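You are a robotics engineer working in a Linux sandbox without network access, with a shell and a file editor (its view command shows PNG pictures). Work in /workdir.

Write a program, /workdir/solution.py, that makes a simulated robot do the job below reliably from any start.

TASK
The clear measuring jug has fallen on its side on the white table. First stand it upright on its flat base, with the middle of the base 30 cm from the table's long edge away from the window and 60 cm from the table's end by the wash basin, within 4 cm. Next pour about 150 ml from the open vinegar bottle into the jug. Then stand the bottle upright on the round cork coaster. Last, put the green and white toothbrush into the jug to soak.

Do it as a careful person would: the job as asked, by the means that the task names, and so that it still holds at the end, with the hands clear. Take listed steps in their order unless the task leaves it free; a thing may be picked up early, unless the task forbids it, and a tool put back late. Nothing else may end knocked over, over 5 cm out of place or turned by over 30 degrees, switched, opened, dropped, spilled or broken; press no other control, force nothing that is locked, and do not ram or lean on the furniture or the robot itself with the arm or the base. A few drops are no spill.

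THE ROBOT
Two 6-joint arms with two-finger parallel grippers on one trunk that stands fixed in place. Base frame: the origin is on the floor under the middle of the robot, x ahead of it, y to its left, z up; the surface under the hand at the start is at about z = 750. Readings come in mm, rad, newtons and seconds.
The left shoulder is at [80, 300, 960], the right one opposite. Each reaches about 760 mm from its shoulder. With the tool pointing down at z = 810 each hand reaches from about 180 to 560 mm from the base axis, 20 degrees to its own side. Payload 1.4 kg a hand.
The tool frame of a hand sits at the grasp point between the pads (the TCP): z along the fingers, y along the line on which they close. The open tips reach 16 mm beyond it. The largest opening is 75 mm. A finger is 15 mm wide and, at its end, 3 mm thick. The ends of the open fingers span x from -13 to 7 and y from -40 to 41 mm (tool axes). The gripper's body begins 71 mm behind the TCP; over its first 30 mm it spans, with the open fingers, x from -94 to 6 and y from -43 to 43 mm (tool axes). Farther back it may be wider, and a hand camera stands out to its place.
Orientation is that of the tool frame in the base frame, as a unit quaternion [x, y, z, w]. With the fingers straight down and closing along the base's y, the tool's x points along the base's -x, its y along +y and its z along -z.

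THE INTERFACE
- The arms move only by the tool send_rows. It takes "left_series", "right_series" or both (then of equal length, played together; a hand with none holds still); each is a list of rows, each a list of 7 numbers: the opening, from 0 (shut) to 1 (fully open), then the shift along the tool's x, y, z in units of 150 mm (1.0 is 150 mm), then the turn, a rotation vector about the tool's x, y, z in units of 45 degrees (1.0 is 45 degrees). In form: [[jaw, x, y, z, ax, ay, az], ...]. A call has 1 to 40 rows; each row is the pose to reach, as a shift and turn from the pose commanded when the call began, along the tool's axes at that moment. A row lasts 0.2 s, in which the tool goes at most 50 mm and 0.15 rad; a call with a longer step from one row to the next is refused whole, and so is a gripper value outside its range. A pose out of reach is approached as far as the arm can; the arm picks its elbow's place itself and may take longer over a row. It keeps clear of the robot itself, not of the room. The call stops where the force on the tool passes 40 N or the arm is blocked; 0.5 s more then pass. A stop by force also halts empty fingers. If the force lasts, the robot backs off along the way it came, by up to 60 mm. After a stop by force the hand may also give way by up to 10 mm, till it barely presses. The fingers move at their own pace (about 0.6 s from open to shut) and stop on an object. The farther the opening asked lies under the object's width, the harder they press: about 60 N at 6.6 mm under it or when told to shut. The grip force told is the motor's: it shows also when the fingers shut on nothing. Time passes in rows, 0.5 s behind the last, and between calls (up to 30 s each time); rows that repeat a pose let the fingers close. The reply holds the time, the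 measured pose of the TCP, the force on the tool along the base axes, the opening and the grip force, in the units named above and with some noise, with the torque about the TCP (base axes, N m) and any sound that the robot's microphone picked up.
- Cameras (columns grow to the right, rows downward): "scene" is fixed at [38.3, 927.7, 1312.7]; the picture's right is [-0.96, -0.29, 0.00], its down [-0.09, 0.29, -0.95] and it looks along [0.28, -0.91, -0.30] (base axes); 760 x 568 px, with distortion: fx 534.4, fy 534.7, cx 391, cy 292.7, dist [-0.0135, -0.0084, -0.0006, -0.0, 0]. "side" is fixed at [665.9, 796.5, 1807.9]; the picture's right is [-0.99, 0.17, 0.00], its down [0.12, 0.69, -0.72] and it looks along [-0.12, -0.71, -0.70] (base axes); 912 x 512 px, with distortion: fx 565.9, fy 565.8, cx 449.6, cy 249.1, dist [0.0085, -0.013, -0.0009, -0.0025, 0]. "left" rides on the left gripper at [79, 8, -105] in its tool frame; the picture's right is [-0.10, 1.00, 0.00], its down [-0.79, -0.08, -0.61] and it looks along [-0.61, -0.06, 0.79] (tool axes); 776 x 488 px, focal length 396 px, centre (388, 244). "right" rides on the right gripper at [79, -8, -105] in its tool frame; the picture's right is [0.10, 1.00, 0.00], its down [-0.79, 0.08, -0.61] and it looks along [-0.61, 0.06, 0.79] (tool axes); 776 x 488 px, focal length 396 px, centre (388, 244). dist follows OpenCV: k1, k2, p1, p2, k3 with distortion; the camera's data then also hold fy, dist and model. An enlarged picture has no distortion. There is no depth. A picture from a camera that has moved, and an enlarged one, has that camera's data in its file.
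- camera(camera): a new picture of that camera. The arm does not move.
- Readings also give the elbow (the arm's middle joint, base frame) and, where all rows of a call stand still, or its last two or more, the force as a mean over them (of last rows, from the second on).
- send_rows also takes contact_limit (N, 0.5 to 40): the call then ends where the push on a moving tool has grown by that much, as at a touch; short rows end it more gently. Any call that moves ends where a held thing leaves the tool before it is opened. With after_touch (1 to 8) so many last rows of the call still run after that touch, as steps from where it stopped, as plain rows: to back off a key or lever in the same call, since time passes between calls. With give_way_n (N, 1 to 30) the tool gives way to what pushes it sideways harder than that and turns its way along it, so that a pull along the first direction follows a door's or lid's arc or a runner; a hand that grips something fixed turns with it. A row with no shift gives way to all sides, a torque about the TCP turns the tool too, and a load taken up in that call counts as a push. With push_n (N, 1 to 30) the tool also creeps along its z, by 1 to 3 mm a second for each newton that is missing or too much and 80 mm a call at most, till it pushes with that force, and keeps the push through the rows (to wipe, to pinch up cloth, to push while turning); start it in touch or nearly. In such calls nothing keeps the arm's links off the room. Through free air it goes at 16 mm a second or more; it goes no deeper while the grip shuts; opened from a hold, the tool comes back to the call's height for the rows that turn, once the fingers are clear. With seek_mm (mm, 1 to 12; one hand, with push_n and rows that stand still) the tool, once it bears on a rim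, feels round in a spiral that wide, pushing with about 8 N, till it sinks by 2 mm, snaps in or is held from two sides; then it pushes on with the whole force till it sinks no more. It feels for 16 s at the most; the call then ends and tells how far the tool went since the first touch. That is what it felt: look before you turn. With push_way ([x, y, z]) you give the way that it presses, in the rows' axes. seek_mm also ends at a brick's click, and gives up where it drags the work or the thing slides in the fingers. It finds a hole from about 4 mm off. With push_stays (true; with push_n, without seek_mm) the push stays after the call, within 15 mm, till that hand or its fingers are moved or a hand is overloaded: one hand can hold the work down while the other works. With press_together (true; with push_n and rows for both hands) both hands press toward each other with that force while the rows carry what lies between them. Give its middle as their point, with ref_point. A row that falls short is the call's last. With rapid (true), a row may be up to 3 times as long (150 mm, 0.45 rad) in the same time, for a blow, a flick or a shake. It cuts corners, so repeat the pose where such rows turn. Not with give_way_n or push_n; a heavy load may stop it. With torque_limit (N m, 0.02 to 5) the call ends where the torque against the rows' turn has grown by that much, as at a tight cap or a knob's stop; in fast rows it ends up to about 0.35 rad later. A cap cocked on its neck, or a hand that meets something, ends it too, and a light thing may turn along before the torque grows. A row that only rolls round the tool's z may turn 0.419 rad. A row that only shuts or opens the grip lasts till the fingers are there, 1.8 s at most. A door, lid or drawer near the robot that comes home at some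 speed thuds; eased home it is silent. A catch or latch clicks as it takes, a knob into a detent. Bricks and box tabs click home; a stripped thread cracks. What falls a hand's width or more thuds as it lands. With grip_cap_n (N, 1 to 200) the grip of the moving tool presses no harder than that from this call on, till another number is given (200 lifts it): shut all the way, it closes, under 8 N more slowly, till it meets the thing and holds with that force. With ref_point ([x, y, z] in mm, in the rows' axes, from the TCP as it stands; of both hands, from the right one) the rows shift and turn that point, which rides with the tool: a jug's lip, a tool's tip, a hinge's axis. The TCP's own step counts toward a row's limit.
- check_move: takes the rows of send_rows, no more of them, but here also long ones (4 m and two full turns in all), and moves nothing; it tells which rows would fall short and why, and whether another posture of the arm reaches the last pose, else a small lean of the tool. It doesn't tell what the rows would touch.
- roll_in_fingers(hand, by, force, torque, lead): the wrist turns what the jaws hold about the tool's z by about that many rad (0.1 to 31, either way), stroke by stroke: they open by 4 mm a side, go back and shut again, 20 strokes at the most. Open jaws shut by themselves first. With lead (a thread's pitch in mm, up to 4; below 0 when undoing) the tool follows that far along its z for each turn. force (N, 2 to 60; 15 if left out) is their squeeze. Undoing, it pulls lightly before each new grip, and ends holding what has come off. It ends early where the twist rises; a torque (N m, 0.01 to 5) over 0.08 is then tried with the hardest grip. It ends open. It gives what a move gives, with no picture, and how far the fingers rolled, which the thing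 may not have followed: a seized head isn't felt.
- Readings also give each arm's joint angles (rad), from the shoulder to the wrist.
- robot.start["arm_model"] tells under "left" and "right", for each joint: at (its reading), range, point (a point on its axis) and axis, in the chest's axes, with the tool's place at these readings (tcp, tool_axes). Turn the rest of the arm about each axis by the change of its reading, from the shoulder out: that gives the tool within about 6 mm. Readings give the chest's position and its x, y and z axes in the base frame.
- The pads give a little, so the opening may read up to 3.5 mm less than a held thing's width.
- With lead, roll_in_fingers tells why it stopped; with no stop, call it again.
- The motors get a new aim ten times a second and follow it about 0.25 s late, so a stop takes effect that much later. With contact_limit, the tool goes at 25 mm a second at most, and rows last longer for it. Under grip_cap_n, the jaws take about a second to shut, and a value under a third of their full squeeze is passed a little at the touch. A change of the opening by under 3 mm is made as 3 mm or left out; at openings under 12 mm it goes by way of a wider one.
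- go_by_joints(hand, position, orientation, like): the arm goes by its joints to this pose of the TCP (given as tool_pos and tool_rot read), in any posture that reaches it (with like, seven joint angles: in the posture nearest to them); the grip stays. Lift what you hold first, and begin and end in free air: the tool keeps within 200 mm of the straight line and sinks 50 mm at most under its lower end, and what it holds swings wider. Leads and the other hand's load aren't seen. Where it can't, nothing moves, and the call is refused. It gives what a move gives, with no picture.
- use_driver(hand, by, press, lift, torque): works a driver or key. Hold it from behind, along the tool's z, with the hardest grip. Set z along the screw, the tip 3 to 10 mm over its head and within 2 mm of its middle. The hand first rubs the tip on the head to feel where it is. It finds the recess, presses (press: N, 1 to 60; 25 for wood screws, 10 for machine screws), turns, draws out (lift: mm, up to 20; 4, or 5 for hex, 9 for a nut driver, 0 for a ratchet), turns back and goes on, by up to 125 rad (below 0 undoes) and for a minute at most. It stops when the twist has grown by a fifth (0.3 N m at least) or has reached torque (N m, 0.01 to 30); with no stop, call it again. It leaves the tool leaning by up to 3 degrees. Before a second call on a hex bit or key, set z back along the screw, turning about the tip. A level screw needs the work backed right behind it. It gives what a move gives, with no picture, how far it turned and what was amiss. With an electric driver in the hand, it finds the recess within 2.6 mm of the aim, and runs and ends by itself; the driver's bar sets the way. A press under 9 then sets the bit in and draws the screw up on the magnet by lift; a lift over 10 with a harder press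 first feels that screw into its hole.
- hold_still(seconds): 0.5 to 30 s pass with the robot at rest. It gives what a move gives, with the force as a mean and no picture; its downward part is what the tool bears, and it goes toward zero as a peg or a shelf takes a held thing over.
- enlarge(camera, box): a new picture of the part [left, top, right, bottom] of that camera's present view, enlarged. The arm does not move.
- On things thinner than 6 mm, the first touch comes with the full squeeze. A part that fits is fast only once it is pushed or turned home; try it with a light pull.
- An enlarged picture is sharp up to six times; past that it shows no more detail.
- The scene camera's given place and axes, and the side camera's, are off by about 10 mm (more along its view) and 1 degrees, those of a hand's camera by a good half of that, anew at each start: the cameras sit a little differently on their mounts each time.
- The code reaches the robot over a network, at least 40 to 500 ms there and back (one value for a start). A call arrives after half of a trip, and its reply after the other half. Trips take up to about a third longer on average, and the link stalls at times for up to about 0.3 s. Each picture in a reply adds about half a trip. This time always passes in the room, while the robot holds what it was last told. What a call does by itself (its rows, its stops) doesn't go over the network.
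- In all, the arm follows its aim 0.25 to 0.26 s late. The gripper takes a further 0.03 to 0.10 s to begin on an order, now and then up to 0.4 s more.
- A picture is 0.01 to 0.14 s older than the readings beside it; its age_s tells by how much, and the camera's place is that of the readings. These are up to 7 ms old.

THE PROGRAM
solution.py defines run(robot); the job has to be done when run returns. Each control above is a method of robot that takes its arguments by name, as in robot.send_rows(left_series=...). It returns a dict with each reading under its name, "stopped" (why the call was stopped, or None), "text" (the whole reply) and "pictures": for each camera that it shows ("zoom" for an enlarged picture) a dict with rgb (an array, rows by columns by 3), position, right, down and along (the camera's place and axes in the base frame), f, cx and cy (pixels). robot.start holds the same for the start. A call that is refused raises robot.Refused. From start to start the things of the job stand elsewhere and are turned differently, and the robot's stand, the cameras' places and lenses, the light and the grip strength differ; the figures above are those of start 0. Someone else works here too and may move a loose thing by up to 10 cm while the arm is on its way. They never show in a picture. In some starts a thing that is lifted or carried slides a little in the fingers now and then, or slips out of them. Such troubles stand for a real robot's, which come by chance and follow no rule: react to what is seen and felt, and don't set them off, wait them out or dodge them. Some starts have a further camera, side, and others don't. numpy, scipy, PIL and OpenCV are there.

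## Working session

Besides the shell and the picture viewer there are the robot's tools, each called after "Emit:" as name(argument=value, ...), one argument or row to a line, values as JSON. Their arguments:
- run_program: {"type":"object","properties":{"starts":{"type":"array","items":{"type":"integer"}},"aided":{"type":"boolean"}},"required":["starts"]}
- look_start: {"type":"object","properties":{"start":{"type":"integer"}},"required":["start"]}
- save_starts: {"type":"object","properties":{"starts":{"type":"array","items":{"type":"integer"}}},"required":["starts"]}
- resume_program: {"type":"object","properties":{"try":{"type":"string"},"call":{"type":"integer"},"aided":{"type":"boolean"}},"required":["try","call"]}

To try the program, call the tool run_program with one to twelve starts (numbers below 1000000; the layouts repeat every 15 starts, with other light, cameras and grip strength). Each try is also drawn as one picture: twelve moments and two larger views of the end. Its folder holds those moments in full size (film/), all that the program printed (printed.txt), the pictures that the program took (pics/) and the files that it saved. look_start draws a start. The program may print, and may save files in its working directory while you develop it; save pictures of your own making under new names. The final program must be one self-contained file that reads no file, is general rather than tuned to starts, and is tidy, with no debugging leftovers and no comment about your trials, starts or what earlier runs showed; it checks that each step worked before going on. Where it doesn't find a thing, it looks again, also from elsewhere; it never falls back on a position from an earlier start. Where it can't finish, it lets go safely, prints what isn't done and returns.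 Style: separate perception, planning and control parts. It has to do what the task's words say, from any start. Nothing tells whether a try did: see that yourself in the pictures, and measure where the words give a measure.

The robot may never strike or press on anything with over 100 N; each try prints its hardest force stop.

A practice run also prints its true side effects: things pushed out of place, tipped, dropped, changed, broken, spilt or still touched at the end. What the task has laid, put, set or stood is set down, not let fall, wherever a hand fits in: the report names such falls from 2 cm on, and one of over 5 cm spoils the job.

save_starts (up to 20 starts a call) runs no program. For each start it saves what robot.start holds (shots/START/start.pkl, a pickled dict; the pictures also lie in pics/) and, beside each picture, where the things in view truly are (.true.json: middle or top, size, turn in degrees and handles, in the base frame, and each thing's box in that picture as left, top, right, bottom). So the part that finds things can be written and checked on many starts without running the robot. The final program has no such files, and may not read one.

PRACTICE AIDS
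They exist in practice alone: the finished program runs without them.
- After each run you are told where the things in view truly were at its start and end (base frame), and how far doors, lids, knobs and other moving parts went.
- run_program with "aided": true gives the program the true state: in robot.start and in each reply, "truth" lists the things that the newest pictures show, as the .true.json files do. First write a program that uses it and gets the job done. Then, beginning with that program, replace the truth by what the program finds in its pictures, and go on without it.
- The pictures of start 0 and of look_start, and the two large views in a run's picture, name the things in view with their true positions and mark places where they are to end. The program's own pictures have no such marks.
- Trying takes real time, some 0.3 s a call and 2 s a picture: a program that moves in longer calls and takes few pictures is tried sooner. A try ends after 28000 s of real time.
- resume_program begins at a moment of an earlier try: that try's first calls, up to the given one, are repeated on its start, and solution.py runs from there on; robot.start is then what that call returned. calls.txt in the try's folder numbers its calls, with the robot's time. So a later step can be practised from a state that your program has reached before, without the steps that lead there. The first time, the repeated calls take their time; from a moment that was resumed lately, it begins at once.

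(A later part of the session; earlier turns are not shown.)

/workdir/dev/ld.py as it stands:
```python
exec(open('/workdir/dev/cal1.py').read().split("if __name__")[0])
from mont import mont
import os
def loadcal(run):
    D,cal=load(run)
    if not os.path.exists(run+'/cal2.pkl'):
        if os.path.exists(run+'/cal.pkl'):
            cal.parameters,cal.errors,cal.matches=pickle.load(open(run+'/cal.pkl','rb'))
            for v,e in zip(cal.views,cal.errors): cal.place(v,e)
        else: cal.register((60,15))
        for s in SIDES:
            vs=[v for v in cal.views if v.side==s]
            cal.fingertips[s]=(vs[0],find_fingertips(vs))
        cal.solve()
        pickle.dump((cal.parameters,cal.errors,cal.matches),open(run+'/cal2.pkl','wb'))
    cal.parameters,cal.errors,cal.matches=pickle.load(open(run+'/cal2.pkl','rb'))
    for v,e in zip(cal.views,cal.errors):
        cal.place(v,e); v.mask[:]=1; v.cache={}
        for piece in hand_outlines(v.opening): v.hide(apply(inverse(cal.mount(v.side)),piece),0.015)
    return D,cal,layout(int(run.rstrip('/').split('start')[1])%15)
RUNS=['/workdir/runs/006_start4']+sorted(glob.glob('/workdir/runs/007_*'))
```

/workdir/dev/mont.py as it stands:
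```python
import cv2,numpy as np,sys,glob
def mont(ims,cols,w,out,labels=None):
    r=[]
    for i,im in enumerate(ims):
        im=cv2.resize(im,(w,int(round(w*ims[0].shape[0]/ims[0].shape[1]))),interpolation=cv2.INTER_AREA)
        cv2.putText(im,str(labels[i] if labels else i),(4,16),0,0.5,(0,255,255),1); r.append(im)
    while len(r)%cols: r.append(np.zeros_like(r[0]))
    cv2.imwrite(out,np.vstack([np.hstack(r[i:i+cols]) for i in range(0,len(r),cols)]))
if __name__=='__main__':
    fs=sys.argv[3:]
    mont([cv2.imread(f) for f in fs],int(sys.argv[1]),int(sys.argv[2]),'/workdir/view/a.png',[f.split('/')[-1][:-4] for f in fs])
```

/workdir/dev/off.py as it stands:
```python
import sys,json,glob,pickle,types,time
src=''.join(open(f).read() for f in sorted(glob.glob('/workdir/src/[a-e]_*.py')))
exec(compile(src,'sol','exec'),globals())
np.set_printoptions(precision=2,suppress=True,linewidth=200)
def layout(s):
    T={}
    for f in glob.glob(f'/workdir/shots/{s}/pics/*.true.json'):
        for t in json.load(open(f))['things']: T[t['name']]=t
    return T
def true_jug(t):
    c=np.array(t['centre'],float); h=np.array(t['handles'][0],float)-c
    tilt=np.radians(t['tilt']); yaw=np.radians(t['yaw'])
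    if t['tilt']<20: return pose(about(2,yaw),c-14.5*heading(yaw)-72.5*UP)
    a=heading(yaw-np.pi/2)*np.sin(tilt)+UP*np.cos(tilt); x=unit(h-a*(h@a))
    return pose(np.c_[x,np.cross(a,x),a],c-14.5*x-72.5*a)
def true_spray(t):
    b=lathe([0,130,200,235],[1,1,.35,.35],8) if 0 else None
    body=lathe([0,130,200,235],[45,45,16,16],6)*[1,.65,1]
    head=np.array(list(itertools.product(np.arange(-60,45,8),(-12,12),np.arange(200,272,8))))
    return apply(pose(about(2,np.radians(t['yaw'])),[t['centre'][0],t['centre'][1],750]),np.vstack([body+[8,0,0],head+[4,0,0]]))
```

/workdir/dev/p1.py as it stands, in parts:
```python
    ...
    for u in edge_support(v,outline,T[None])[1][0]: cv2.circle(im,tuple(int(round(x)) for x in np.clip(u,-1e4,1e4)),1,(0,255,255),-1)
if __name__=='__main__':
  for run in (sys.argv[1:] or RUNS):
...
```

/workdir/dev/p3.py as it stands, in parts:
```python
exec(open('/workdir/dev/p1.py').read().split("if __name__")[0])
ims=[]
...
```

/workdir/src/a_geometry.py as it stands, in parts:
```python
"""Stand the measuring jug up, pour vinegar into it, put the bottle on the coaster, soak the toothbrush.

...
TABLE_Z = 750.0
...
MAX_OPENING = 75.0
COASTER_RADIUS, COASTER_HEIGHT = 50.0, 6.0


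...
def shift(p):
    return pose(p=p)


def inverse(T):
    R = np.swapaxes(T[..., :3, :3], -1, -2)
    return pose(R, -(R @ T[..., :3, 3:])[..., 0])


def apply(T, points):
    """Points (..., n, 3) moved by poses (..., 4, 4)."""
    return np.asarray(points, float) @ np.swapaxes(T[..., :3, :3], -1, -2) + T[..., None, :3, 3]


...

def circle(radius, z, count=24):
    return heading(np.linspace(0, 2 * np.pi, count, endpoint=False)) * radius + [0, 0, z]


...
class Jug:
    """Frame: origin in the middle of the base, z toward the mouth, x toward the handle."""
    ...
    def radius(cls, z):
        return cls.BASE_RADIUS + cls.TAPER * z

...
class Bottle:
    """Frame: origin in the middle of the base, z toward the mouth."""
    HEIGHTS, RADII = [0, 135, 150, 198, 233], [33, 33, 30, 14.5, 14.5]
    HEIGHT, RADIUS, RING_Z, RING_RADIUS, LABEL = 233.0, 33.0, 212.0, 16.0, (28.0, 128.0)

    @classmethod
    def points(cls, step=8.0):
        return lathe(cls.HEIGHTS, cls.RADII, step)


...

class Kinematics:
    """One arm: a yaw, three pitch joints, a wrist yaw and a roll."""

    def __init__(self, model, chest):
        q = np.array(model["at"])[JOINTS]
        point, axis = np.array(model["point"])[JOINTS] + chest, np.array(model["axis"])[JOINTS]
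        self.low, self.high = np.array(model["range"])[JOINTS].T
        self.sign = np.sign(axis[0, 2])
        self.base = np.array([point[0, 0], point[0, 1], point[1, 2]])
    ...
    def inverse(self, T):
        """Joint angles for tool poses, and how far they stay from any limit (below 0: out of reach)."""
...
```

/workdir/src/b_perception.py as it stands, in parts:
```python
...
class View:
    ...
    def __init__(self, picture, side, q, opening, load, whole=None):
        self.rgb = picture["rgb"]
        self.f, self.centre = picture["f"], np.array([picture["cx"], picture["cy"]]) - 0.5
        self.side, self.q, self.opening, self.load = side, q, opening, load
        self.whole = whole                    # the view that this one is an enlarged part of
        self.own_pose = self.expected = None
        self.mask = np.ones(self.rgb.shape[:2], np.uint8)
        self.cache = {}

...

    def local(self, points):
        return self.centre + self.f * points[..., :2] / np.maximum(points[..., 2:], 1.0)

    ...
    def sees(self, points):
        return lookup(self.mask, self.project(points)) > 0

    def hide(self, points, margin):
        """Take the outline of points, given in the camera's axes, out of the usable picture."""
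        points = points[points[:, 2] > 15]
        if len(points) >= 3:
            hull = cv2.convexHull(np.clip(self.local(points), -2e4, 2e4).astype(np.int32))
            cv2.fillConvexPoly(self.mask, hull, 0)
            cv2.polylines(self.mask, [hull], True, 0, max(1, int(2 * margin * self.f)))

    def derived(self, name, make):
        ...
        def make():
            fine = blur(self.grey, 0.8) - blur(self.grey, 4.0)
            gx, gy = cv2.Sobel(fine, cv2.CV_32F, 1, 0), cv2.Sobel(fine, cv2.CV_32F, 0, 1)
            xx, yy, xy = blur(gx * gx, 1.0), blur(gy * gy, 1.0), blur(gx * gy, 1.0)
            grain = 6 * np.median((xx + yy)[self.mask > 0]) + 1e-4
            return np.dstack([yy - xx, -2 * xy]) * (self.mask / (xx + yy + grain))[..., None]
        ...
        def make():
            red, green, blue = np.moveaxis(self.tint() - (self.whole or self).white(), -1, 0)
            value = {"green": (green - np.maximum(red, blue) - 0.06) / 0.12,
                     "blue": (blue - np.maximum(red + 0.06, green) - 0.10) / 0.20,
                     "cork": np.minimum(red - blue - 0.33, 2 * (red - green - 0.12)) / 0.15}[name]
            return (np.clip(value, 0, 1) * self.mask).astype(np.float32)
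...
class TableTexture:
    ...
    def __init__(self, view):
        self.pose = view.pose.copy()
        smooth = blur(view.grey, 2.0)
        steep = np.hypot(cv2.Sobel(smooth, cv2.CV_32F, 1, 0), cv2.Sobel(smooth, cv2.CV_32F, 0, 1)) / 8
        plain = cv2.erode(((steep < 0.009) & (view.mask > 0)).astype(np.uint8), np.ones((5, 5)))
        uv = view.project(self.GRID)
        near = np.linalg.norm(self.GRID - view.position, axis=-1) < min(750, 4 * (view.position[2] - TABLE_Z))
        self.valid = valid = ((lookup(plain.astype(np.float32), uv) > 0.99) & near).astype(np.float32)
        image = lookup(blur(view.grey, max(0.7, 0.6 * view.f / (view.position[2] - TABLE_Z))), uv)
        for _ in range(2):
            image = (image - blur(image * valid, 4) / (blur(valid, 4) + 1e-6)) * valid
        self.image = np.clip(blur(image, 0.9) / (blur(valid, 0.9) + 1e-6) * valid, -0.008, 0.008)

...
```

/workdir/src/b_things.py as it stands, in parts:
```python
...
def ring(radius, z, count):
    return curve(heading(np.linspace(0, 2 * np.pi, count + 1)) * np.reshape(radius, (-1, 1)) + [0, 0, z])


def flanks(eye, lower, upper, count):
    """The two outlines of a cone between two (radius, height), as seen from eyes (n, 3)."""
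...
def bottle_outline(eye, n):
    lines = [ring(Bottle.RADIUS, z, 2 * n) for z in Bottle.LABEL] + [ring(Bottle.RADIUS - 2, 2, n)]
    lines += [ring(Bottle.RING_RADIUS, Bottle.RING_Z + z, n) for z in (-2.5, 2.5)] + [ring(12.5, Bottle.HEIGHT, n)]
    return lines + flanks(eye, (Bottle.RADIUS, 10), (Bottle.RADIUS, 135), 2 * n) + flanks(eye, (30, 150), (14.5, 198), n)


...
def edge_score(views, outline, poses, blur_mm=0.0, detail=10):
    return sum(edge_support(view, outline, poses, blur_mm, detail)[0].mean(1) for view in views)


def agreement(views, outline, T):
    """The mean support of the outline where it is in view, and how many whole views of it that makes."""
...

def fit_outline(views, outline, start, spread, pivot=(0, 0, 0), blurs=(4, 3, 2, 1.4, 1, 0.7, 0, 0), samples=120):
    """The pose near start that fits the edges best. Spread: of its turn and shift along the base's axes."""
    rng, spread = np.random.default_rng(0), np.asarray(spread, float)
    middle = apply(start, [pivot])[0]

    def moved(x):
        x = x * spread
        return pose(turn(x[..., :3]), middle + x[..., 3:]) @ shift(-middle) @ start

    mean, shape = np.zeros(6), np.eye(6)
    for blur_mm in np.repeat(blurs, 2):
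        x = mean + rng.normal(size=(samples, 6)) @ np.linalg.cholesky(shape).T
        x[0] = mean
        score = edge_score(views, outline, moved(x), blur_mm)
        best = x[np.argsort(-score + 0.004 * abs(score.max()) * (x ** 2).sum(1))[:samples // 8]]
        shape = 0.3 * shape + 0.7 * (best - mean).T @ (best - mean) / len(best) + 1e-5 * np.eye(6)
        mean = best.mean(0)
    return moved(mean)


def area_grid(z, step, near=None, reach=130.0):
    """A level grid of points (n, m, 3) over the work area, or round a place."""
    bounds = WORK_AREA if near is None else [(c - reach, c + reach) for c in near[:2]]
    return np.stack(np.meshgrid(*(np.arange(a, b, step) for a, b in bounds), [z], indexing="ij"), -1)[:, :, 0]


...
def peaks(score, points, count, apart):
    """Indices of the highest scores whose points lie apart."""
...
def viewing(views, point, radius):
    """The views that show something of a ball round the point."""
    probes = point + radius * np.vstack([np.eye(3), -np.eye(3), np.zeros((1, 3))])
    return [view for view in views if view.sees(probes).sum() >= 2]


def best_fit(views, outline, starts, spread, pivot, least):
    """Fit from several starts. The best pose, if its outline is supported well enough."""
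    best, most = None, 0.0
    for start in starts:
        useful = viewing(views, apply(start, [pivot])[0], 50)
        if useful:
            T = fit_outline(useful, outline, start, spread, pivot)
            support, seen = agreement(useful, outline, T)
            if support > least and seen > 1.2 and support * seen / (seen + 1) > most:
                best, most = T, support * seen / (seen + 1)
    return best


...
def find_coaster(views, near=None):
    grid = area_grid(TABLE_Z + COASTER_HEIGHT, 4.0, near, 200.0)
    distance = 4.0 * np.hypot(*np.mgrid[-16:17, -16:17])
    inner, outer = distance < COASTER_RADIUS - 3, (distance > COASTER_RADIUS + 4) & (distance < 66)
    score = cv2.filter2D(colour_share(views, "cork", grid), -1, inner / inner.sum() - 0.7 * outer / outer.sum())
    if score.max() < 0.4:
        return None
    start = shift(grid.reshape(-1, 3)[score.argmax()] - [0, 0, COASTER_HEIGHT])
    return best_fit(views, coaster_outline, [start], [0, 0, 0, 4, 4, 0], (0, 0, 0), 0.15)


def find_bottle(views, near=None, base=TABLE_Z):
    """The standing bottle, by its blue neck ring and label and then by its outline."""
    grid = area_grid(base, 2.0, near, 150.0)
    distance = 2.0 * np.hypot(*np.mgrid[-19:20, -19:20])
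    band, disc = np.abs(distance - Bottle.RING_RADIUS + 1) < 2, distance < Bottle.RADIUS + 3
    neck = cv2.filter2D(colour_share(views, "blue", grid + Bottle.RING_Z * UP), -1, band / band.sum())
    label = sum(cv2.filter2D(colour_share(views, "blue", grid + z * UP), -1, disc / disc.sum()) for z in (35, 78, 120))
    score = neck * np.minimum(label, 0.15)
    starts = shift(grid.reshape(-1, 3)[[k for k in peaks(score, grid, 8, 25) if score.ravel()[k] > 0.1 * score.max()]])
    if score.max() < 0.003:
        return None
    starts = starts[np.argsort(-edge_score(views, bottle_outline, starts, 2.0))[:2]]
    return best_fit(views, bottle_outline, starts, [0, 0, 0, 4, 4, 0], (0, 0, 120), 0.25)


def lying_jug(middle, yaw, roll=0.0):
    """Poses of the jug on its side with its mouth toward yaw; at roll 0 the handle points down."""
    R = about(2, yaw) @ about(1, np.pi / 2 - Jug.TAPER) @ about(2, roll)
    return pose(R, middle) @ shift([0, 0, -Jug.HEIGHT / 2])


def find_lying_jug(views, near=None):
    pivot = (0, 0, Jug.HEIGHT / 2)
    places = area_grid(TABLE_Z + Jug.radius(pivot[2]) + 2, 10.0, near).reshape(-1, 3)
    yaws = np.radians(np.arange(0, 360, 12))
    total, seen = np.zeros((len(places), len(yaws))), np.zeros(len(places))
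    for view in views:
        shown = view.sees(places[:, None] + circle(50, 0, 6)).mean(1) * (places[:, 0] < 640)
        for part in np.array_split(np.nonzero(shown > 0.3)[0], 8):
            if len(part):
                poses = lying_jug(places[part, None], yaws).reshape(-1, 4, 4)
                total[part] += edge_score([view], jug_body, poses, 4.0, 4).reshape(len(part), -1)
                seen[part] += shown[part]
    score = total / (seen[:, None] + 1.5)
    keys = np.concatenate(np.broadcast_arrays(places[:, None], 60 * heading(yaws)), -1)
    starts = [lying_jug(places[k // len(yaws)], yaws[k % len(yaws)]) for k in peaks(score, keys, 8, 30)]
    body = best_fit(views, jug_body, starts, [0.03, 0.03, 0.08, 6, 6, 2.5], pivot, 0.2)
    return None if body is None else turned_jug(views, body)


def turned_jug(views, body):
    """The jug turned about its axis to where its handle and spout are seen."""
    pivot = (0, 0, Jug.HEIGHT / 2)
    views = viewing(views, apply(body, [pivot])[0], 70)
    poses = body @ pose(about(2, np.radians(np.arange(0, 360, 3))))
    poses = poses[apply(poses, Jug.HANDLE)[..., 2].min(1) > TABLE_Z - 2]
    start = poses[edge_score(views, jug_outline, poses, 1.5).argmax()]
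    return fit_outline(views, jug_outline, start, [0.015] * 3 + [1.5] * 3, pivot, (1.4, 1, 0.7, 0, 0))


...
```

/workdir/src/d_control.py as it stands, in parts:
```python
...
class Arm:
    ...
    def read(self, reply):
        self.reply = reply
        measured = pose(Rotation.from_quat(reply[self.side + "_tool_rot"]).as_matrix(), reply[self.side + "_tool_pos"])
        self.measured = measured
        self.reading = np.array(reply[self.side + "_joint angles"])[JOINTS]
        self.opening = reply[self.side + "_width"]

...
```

View /workdir/view/a.png

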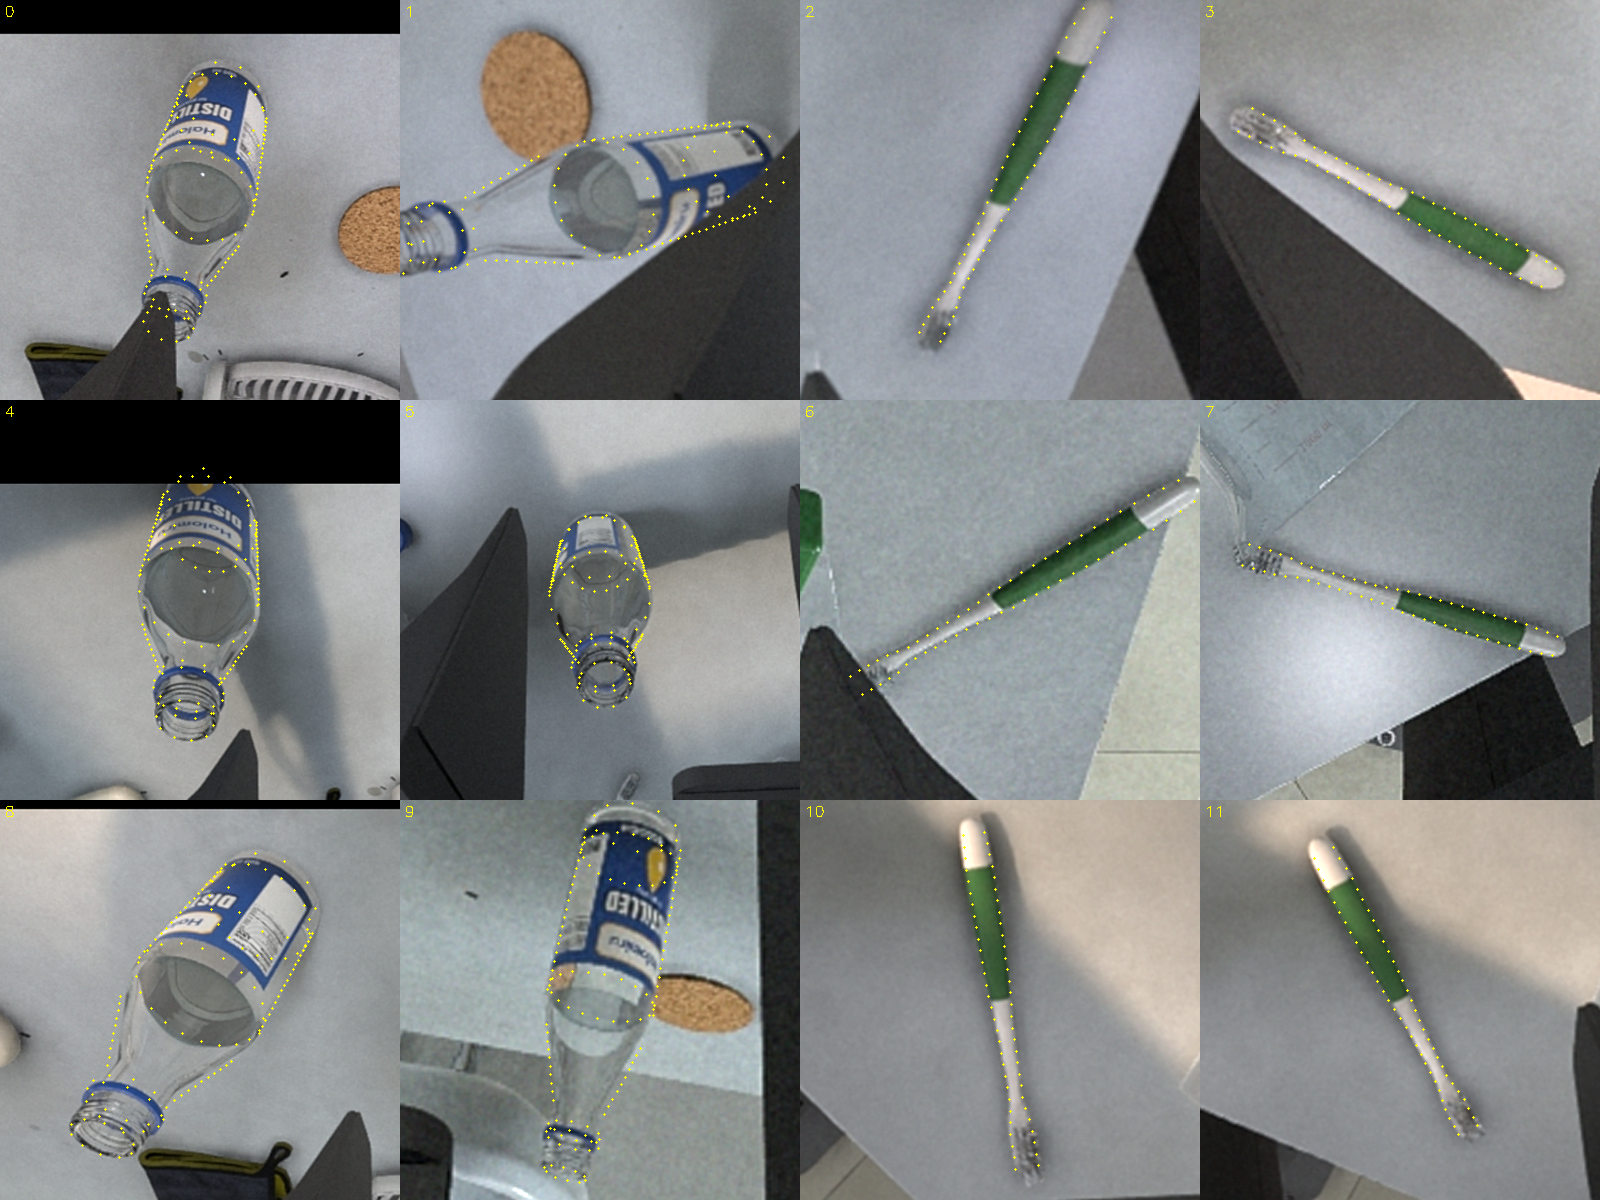

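```bash
cd /workdir && python3 - <<'E'
s=open('/workdir/src/b_perception.py').read()
s=s.replace('''    def hide(self, points, margin):
        """Take the outline of points, given in the camera's axes, out of the usable picture."""
        points = points[points[:, 2] > 15]
        if len(points) >= 3:
            hull = cv2.convexHull(np.clip(self.local(points), -2e4, 2e4).astype(np.int32))
            cv2.fillConvexPoly(self.mask, hull, 0)
            cv2.polylines(self.mask, [hull], True, 0, max(1, int(2 * margin * self.f)))
''','''    def hide(self, points, margin, mask=None):
        """Take the outline of points, given in the camera's axes, out of the usable picture."""
        mask, points = self.mask if mask is None else mask, points[points[:, 2] > 15]
        if len(points) >= 3:
            hull = cv2.convexHull(np.clip(self.local(points), -2e4, 2e4).astype(np.int32))
            cv2.fillConvexPoly(mask, hull, 0)
            cv2.polylines(mask, [hull], True, 0, max(1, int(2 * margin * self.f)))
''')
s=s.replace('''        self.mask = np.ones(self.rgb.shape[:2], np.uint8)
''','''        self.mask = np.ones(self.rgb.shape[:2], np.uint8)       # not hidden by the robot
        self.bare = np.ones_like(self.mask)                     # not hidden by a known thing
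''')
s=s.replace("(view.mask > 0)).astype(np.uint8), np.ones((5, 5)))","(view.mask * view.bare > 0)).astype(np.uint8), np.ones((5, 5)))")
s=s.replace('''    def local(self, points):''','''    def as_felt(self, T):
        """A pose seen in this view, moved by the view's own error: where the arm must aim to meet it."""
        view = self.whole or self
        return view.expected @ inverse(view.pose) @ T

    def local(self, points):''')
open('/workdir/src/b_perception.py','w').write(s)

s=open('/workdir/src/b_things.py').read()
a=s.index('def find_lying_jug'); b=s.index('def turned_jug')
s=s[:a]+'''def jug_candidates(views, places, poses_at, count):
    """The most promising of the poses (places, ways, 4, 4) that poses_at gives."""
    total, seen = np.zeros((len(places), poses_at(places[:1]).shape[1])), np.zeros(len(places))
    for view in views:
        shown = view.sees(places[:, None] + circle(50, 0, 6)).mean(1)
        for part in np.array_split(np.nonzero(shown > 0.3)[0], 8):
            if len(part):
                poses = poses_at(places[part]).reshape(-1, 4, 4)
                total[part] += edge_score([view], jug_body, poses, 4.0, 4).reshape(len(part), -1)
                seen[part] += shown[part]
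    poses = poses_at(places).reshape(-1, 4, 4)
    ends = apply(poses, [[0, 0, 0], [0, 0, Jug.HEIGHT]])
    return poses[peaks(total / (seen[:, None] + 1.5), ends, count, 45)]


def find_jug(views, near=None):
    """The jug, lying or standing."""
    pivot, yaws = (0, 0, Jug.HEIGHT / 2), np.radians(np.arange(0, 360, 12))
    places = area_grid(TABLE_Z + Jug.radius(pivot[2]) + 2, 10.0, near).reshape(-1, 3)
    lying = jug_candidates(views, places, lambda p: lying_jug(p[:, None], yaws), 6)
    places = area_grid(TABLE_Z + pivot[2], 6.0, near).reshape(-1, 3)
    standing = jug_candidates(views, places, lambda p: shift(p[:, None] - pivot), 3)
    fits = [best_fit(views, jug_body, lying, [0.03, 0.03, 0.08, 6, 6, 2.5], pivot, 0.25),
            best_fit(views, jug_body, standing, [0, 0, 0, 5, 5, 0], pivot, 0.25)]
    fits = [T for T in fits if T is not None]
    return turned_jug(views, max(fits, key=lambda T: confidence(views, jug_body, T))) if fits else None


'''+s[b:]
s=s.replace('''            support, seen = agreement(useful, outline, T)
            if support > least and seen > 1.2 and support * seen / (seen + 1) > most:
                best, most = T, support * seen / (seen + 1)
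    return best
''','''            support, seen = agreement(useful, outline, T)
            if support > least and seen > 1.2:
                fits.append(T)
    return max(fits, key=lambda T: confidence(views, outline, T), default=None)
''').replace("    best, most = None, 0.0\n","    fits = []\n")
s=s.replace('''def fit_outline(''','''def confidence(views, outline, T):
    support, seen = agreement(views, outline, T)
    return support * seen / (seen + 1)


def fit_outline(''')
s=s.replace('''    return fit_outline(views, jug_outline, start, [0.015] * 3 + [1.5] * 3, pivot, (1.4, 1, 0.7, 0, 0))''',
'''    spread = [0, 0, 0.03, 1.5, 1.5, 0] if is_upright(body) else [0.015] * 3 + [1.5] * 3
    return fit_outline(views, jug_outline, start, spread, pivot, (1.4, 1, 0.7, 0, 0))''')
open('/workdir/src/b_things.py','w').write(s)

s=open('/workdir/src/a_geometry.py').read()
s=s.replace('''def circle(radius''','''def tilt_of(T):
    return np.arccos(np.clip(T[..., 2, 2], -1, 1))


def is_upright(T):
    return tilt_of(T) < 0.3


def distance(A, B):
    return np.linalg.norm(A[..., :3, 3] - B[..., :3, 3], axis=-1)


def circle(radius''')
s=s.replace('''class Kinematics:''','''class Coaster:
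    """Frame: origin in the middle of its underside."""
    RADIUS, HEIGHT = 50.0, 6.0


class Kinematics:''').replace('COASTER_RADIUS, COASTER_HEIGHT = 50.0, 6.0\n','')
open('/workdir/src/a_geometry.py','w').write(s)
s=open('/workdir/src/b_things.py').read()
s=s.replace('COASTER_RADIUS','Coaster.RADIUS').replace('COASTER_HEIGHT','Coaster.HEIGHT')
s=s.replace("distance = 4.0","radius = 4.0").replace("distance < Coaster.RADIUS - 3, (distance > Coaster.RADIUS + 4) & (distance < 66)","radius < Coaster.RADIUS - 3, (radius > Coaster.RADIUS + 4) & (radius < 66)")
s=s.replace("distance = 2.0","radius = 2.0").replace("np.abs(distance - Bottle.RING_RADIUS + 1) < 2, distance <","np.abs(radius - Bottle.RING_RADIUS + 1) < 2, radius <")
open('/workdir/src/b_things.py','w').write(s)
E
sed -i 's/find_lying_jug/find_jug/' dev/p1.py
cat > dev/fitshape.py <<'E'
exec(open('/workdir/dev/p1.py').read().split("if __name__")[0])
data=[]
for run in RUNS[:5]:
    D,cal,T=loadcal(run); V=cal.views; P=find_bottle(V); J=find_jug(V,T['measuring jug']['centre'])
    data.append((viewing(V,P[:3,3]+[0,0,120],60),P,viewing(V,J[:3,3],80),J))
pickle.dump(data,open('/tmp/shape.pkl','wb'))
def prof(make,vals,k=0):
    return np.array([sum(edge_score(d[k],lambda e,n:make(e,x),d[k+1][None])[0] for d in data)/sum(len(d[k]) for d in data) for x in vals])
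def top(name,make,vals,k=0):
    p=prof(make,vals,k); i=[j for j in range(1,len(p)-1) if p[j]>=p[j-1] and p[j]>=p[j+1]]; i=sorted(i,key=lambda j:-p[j])[:3]
    print(name,[(float(vals[j]),round(float(p[j]),2)) for j in i])
for z in (10,20,60,100,125,135,145,155,165,175,185,195,203):
    top(f'bottle r at {z}',lambda e,r:flanks(e,(r+(1.5 if 140<z<196 else 0),z-5),(r-(1.5 if 140<z<196 else 0),z+5),6),np.arange(8,40,0.5))
top('ring 33',lambda e,z:[ring(33,z,40)],np.arange(0,160,1.))
top('ring 16',lambda e,z:[ring(16,z,40)],np.arange(195,240,1.))
top('mouth r',lambda e,r:[ring(r,233,40)],np.arange(6,20,.5))
for z in (15,60,120): top(f'jug r {z}',lambda e,r:flanks(e,(r-.7,z-10),(r+.7,z+10),8),np.arange(44,66,.25),2)
top('jug rim z',lambda e,z:[ring(60,z,40)],np.arange(135,155,.5),2)
top('jug base z',lambda e,z:[ring(49,z,40)],np.arange(-8,12,.5),2)
E
python3 dev/fitshape.py; python3 -c "
exec(open('/workdir/dev/ld.py').read())
D,cal,T=loadcal(RUNS[0]); k=cal.kinematics['left']; print(k.low,k.high,k.links,k.tip,k.base,k.sign,cal.kinematics['right'].sign)"
```

```text
bottle r at 10 [(32.5, 0.66)]
bottle r at 20 [(32.5, 0.68), (9.0, -0.02)]
bottle r at 60 [(32.0, 0.66), (9.5, -0.08)]
bottle r at 100 [(33.0, 0.59), (22.0, 0.04), (13.5, -0.05)]
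bottle r at 125 [(33.0, 0.49), (23.0, 0.16), (11.0, 0.03)]
bottle r at 135 [(31.5, 0.47), (22.5, 0.1), (14.0, 0.01)]
bottle r at 145 [(30.5, 0.29), (16.5, 0.08), (35.5, 0.07)]
bottle r at 155 [(26.5, 0.29), (32.5, 0.06), (38.5, 0.02)]
bottle r at 165 [(23.0, 0.24), (29.5, 0.04), (33.0, 0.01)]
bottle r at 175 [(19.5, 0.2), (26.5, 0.03), (30.5, 0.01)]
bottle r at 185 [(17.0, 0.08), (25.5, 0.02), (19.5, 0.02)]
bottle r at 195 [(20.5, 0.04), (22.5, 0.04), (19.5, 0.01)]
bottle r at 203 [(14.5, 0.23), (30.5, 0.07), (27.0, 0.07)]
ring 33 [(123.0, 0.43), (117.0, 0.4), (16.0, 0.35)]
ring 16 [(215.0, 0.28), (227.0, 0.23)]
mouth r [(13.0, 0.28), (10.5, 0.26)]
jug r 15 [(50.75, 0.57), (65.5, 0.0)]
jug r 60 [(53.75, 0.56)]
jug r 120 [(57.5, 0.46)]
jug rim z [(145.0, 0.26)]
jug base z [(2.5, 0.24)]Traceback (most recent call last):
  File "<string>", line 2, in <module>
    exec(open('/workdir/dev/ld.py').read())
    ~~~~^^^^^^^^^^^^^^^^^^^^^^^^^^^^^^^^^^^
  File "<string>", line 2, in <module>
    exec(open('/workdir/dev/ld.py').read())
    ^^^^^^^^^^^^^^^^^^^^^
ModuleNotFoundError: No module named 'mont'
```

```bash
cd /workdir && sed -i "1s#.*#import sys,json,glob,pickle,types,time; sys.path.insert(0,'/workdir/dev')#" dev/off.py && python3 - <<'E'
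s=open('/workdir/src/a_geometry.py').read()
s=s.replace('''    HEIGHTS, RADII = [0, 135, 150, 198, 233], [33, 33, 30, 14.5, 14.5]
    HEIGHT, RADIUS, RING_Z, RING_RADIUS, LABEL = 233.0, 33.0, 212.0, 16.0, (28.0, 128.0)
''','''    HEIGHTS, RADII = [0, 130, 143, 180, 200, 233], [33, 33, 31, 18, 15, 15]
    HEIGHT, RADIUS, RING_Z, RING_RADIUS, LIP_RADIUS, LABEL = 233.0, 32.7, 214.0, 16.0, 13.0, (16.0, 123.0)
''')
open('/workdir/src/a_geometry.py','w').write(s)
s=open('/workdir/src/b_things.py').read()
s=s.replace("[ring(12.5, Bottle.HEIGHT, n)]","[ring(Bottle.LIP_RADIUS, Bottle.HEIGHT, n)]").replace("(Bottle.RADIUS, 135), 2 * n) + flanks(eye, (30, 150), (14.5, 198), n)","(Bottle.RADIUS, 128), 2 * n) + flanks(eye, (30.3, 145), (17.7, 180), n)").replace("for z in (35, 78, 120))","for z in (25, 70, 115))")
open('/workdir/src/b_things.py','w').write(s)
E
python3 -c "
exec(open('/workdir/dev/off.py').read()); exec(open('/workdir/dev/ld.py').read())
D,cal,T=loadcal(RUNS[0]); k=cal.kinematics['left']; print(k.low,k.high,k.links,k.tip,k.base,k.sign,cal.kinematics['right'].sign)
V=cal.views; P=find_bottle(V); print(agreement(V,bottle_outline,P))
for s in range(15):
    T=layout(s); print(s,*[(n[:3],T[n]['centre'][:2] if 'centre' in T[n] else T[n]['top'][:2],T[n]['yaw']) if n in T else None for n in ('white table','measuring jug','vinegar bottle','coaster','old toothbrush','spray bottle')])
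" | sed "s/\.0//g; s/'//g"
```

```text
[-2.58 -1.54  03 -1.54  03 -26] [32 26 35 1.54 3.11 26] [np.float64(200024999843751), np.float64(263.9638043368825), np.float64(252.20335049320818), np.float64(747925621555461)] [ 43.96  -02 166.24] [ 60.1 300.  960.1] -1 1
(np.float64(0.48866427255997363), np.float64(5.635714285714286))
0 (whi, [720, -90], -90) (mea, [423, -133], -81) (vin, [300, 162], -118) (coa, [383, 290], -91) (old, [299, -124], 55) (spr, [435, -370], -20)
1 (whi, [770, -140], -90) (mea, [466, -180], -88) (vin, [405, 126], 117) (coa, [455, 314], -161) (old, [394, -237], -99) (spr, [600, -420], -20)
2 (whi, [720, -90], -90) (mea, [423, -133], -81) (vin, [527, 193], 83) (coa, [482, 493], -82) (old, [288, -209], -63) (spr, [515, -317], -20)
3 (whi, [670, -90], -90) (mea, [375, -128], -82) (vin, [310, 162], 109) (coa, [460, 278], 171) (old, [382, -175], 6) (spr, [465, -321], -20)
4 (whi, [720, -40], -90) (mea, [423, -83], -81) (vin, [446, 303], -60) (coa, [535, 468], -92) (old, [269, -183], 80) (spr, [515, -246], -20)
5 (whi, [770, -140], -90) (mea, [473, -183], -81) (vin, [382, 142], 14) (coa, [441, 279], 55) (old, [364, -400], 114) (spr, [485, -420], -20)
6 (whi, [670, -90], -90) (mea, [371, -126], -90) (vin, [376, 342], 152) (coa, [494, 325], 168) (old, [317, -120], 142) (spr, [465, -321], -20)
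7 (whi, [770, -240], -90) (mea, [473, -283], -81) (vin, [345, 30], -10) (coa, [471, 245], 5) (old, [299, -281], 60) (spr, [492, -520], -20)
8 (whi, [720, -190], -90) (mea, [411, -191], -98) (vin, [337, 113], -39) (coa, [455, 444], 118) (old, [397, -234], -11) (spr, [515, -380], -20)
9 (whi, [770, -40], -90) (mea, [473, -83], -81) (vin, [464, 246], 79) (coa, [350, 503], -110) (old, [310, -90], 97) (spr, [478, -320], -20)
10 (whi, [720, -40], -90) (mea, [423, -83], -81) (vin, [384, 249], -108) (coa, [254, 475], 111) (old, [266, -56], 43) (spr, [410, -320], -20)
11 (whi, [770, -40], -90) (mea, [473, -83], -81) (vin, [609, 269], 9) (coa, [554, 427], 107) (old, [428, -261], -98) (spr, [646, -320], -20)
12 (whi, [720, -140], -90) (mea, [423, -183], -81) (vin, [547, 166], -8) (coa, [541, 314], 1) (old, [263, -388], 79) (spr, [549, -420], -20)
13 (whi, [770, -140], -90) (mea, [471, -181], -89) (vin, [345, 112], -177) (coa, [389, 331], 74) (old, [417, -303], -28) (spr, [527, -420], -20)
14 (whi, [720, -90], -90) (mea, [423, -133], -81) (vin, [467, 200], -47) (coa, [432, 462], 87) (old, [304, 5], -125) (spr, [515, -235], -20)
```

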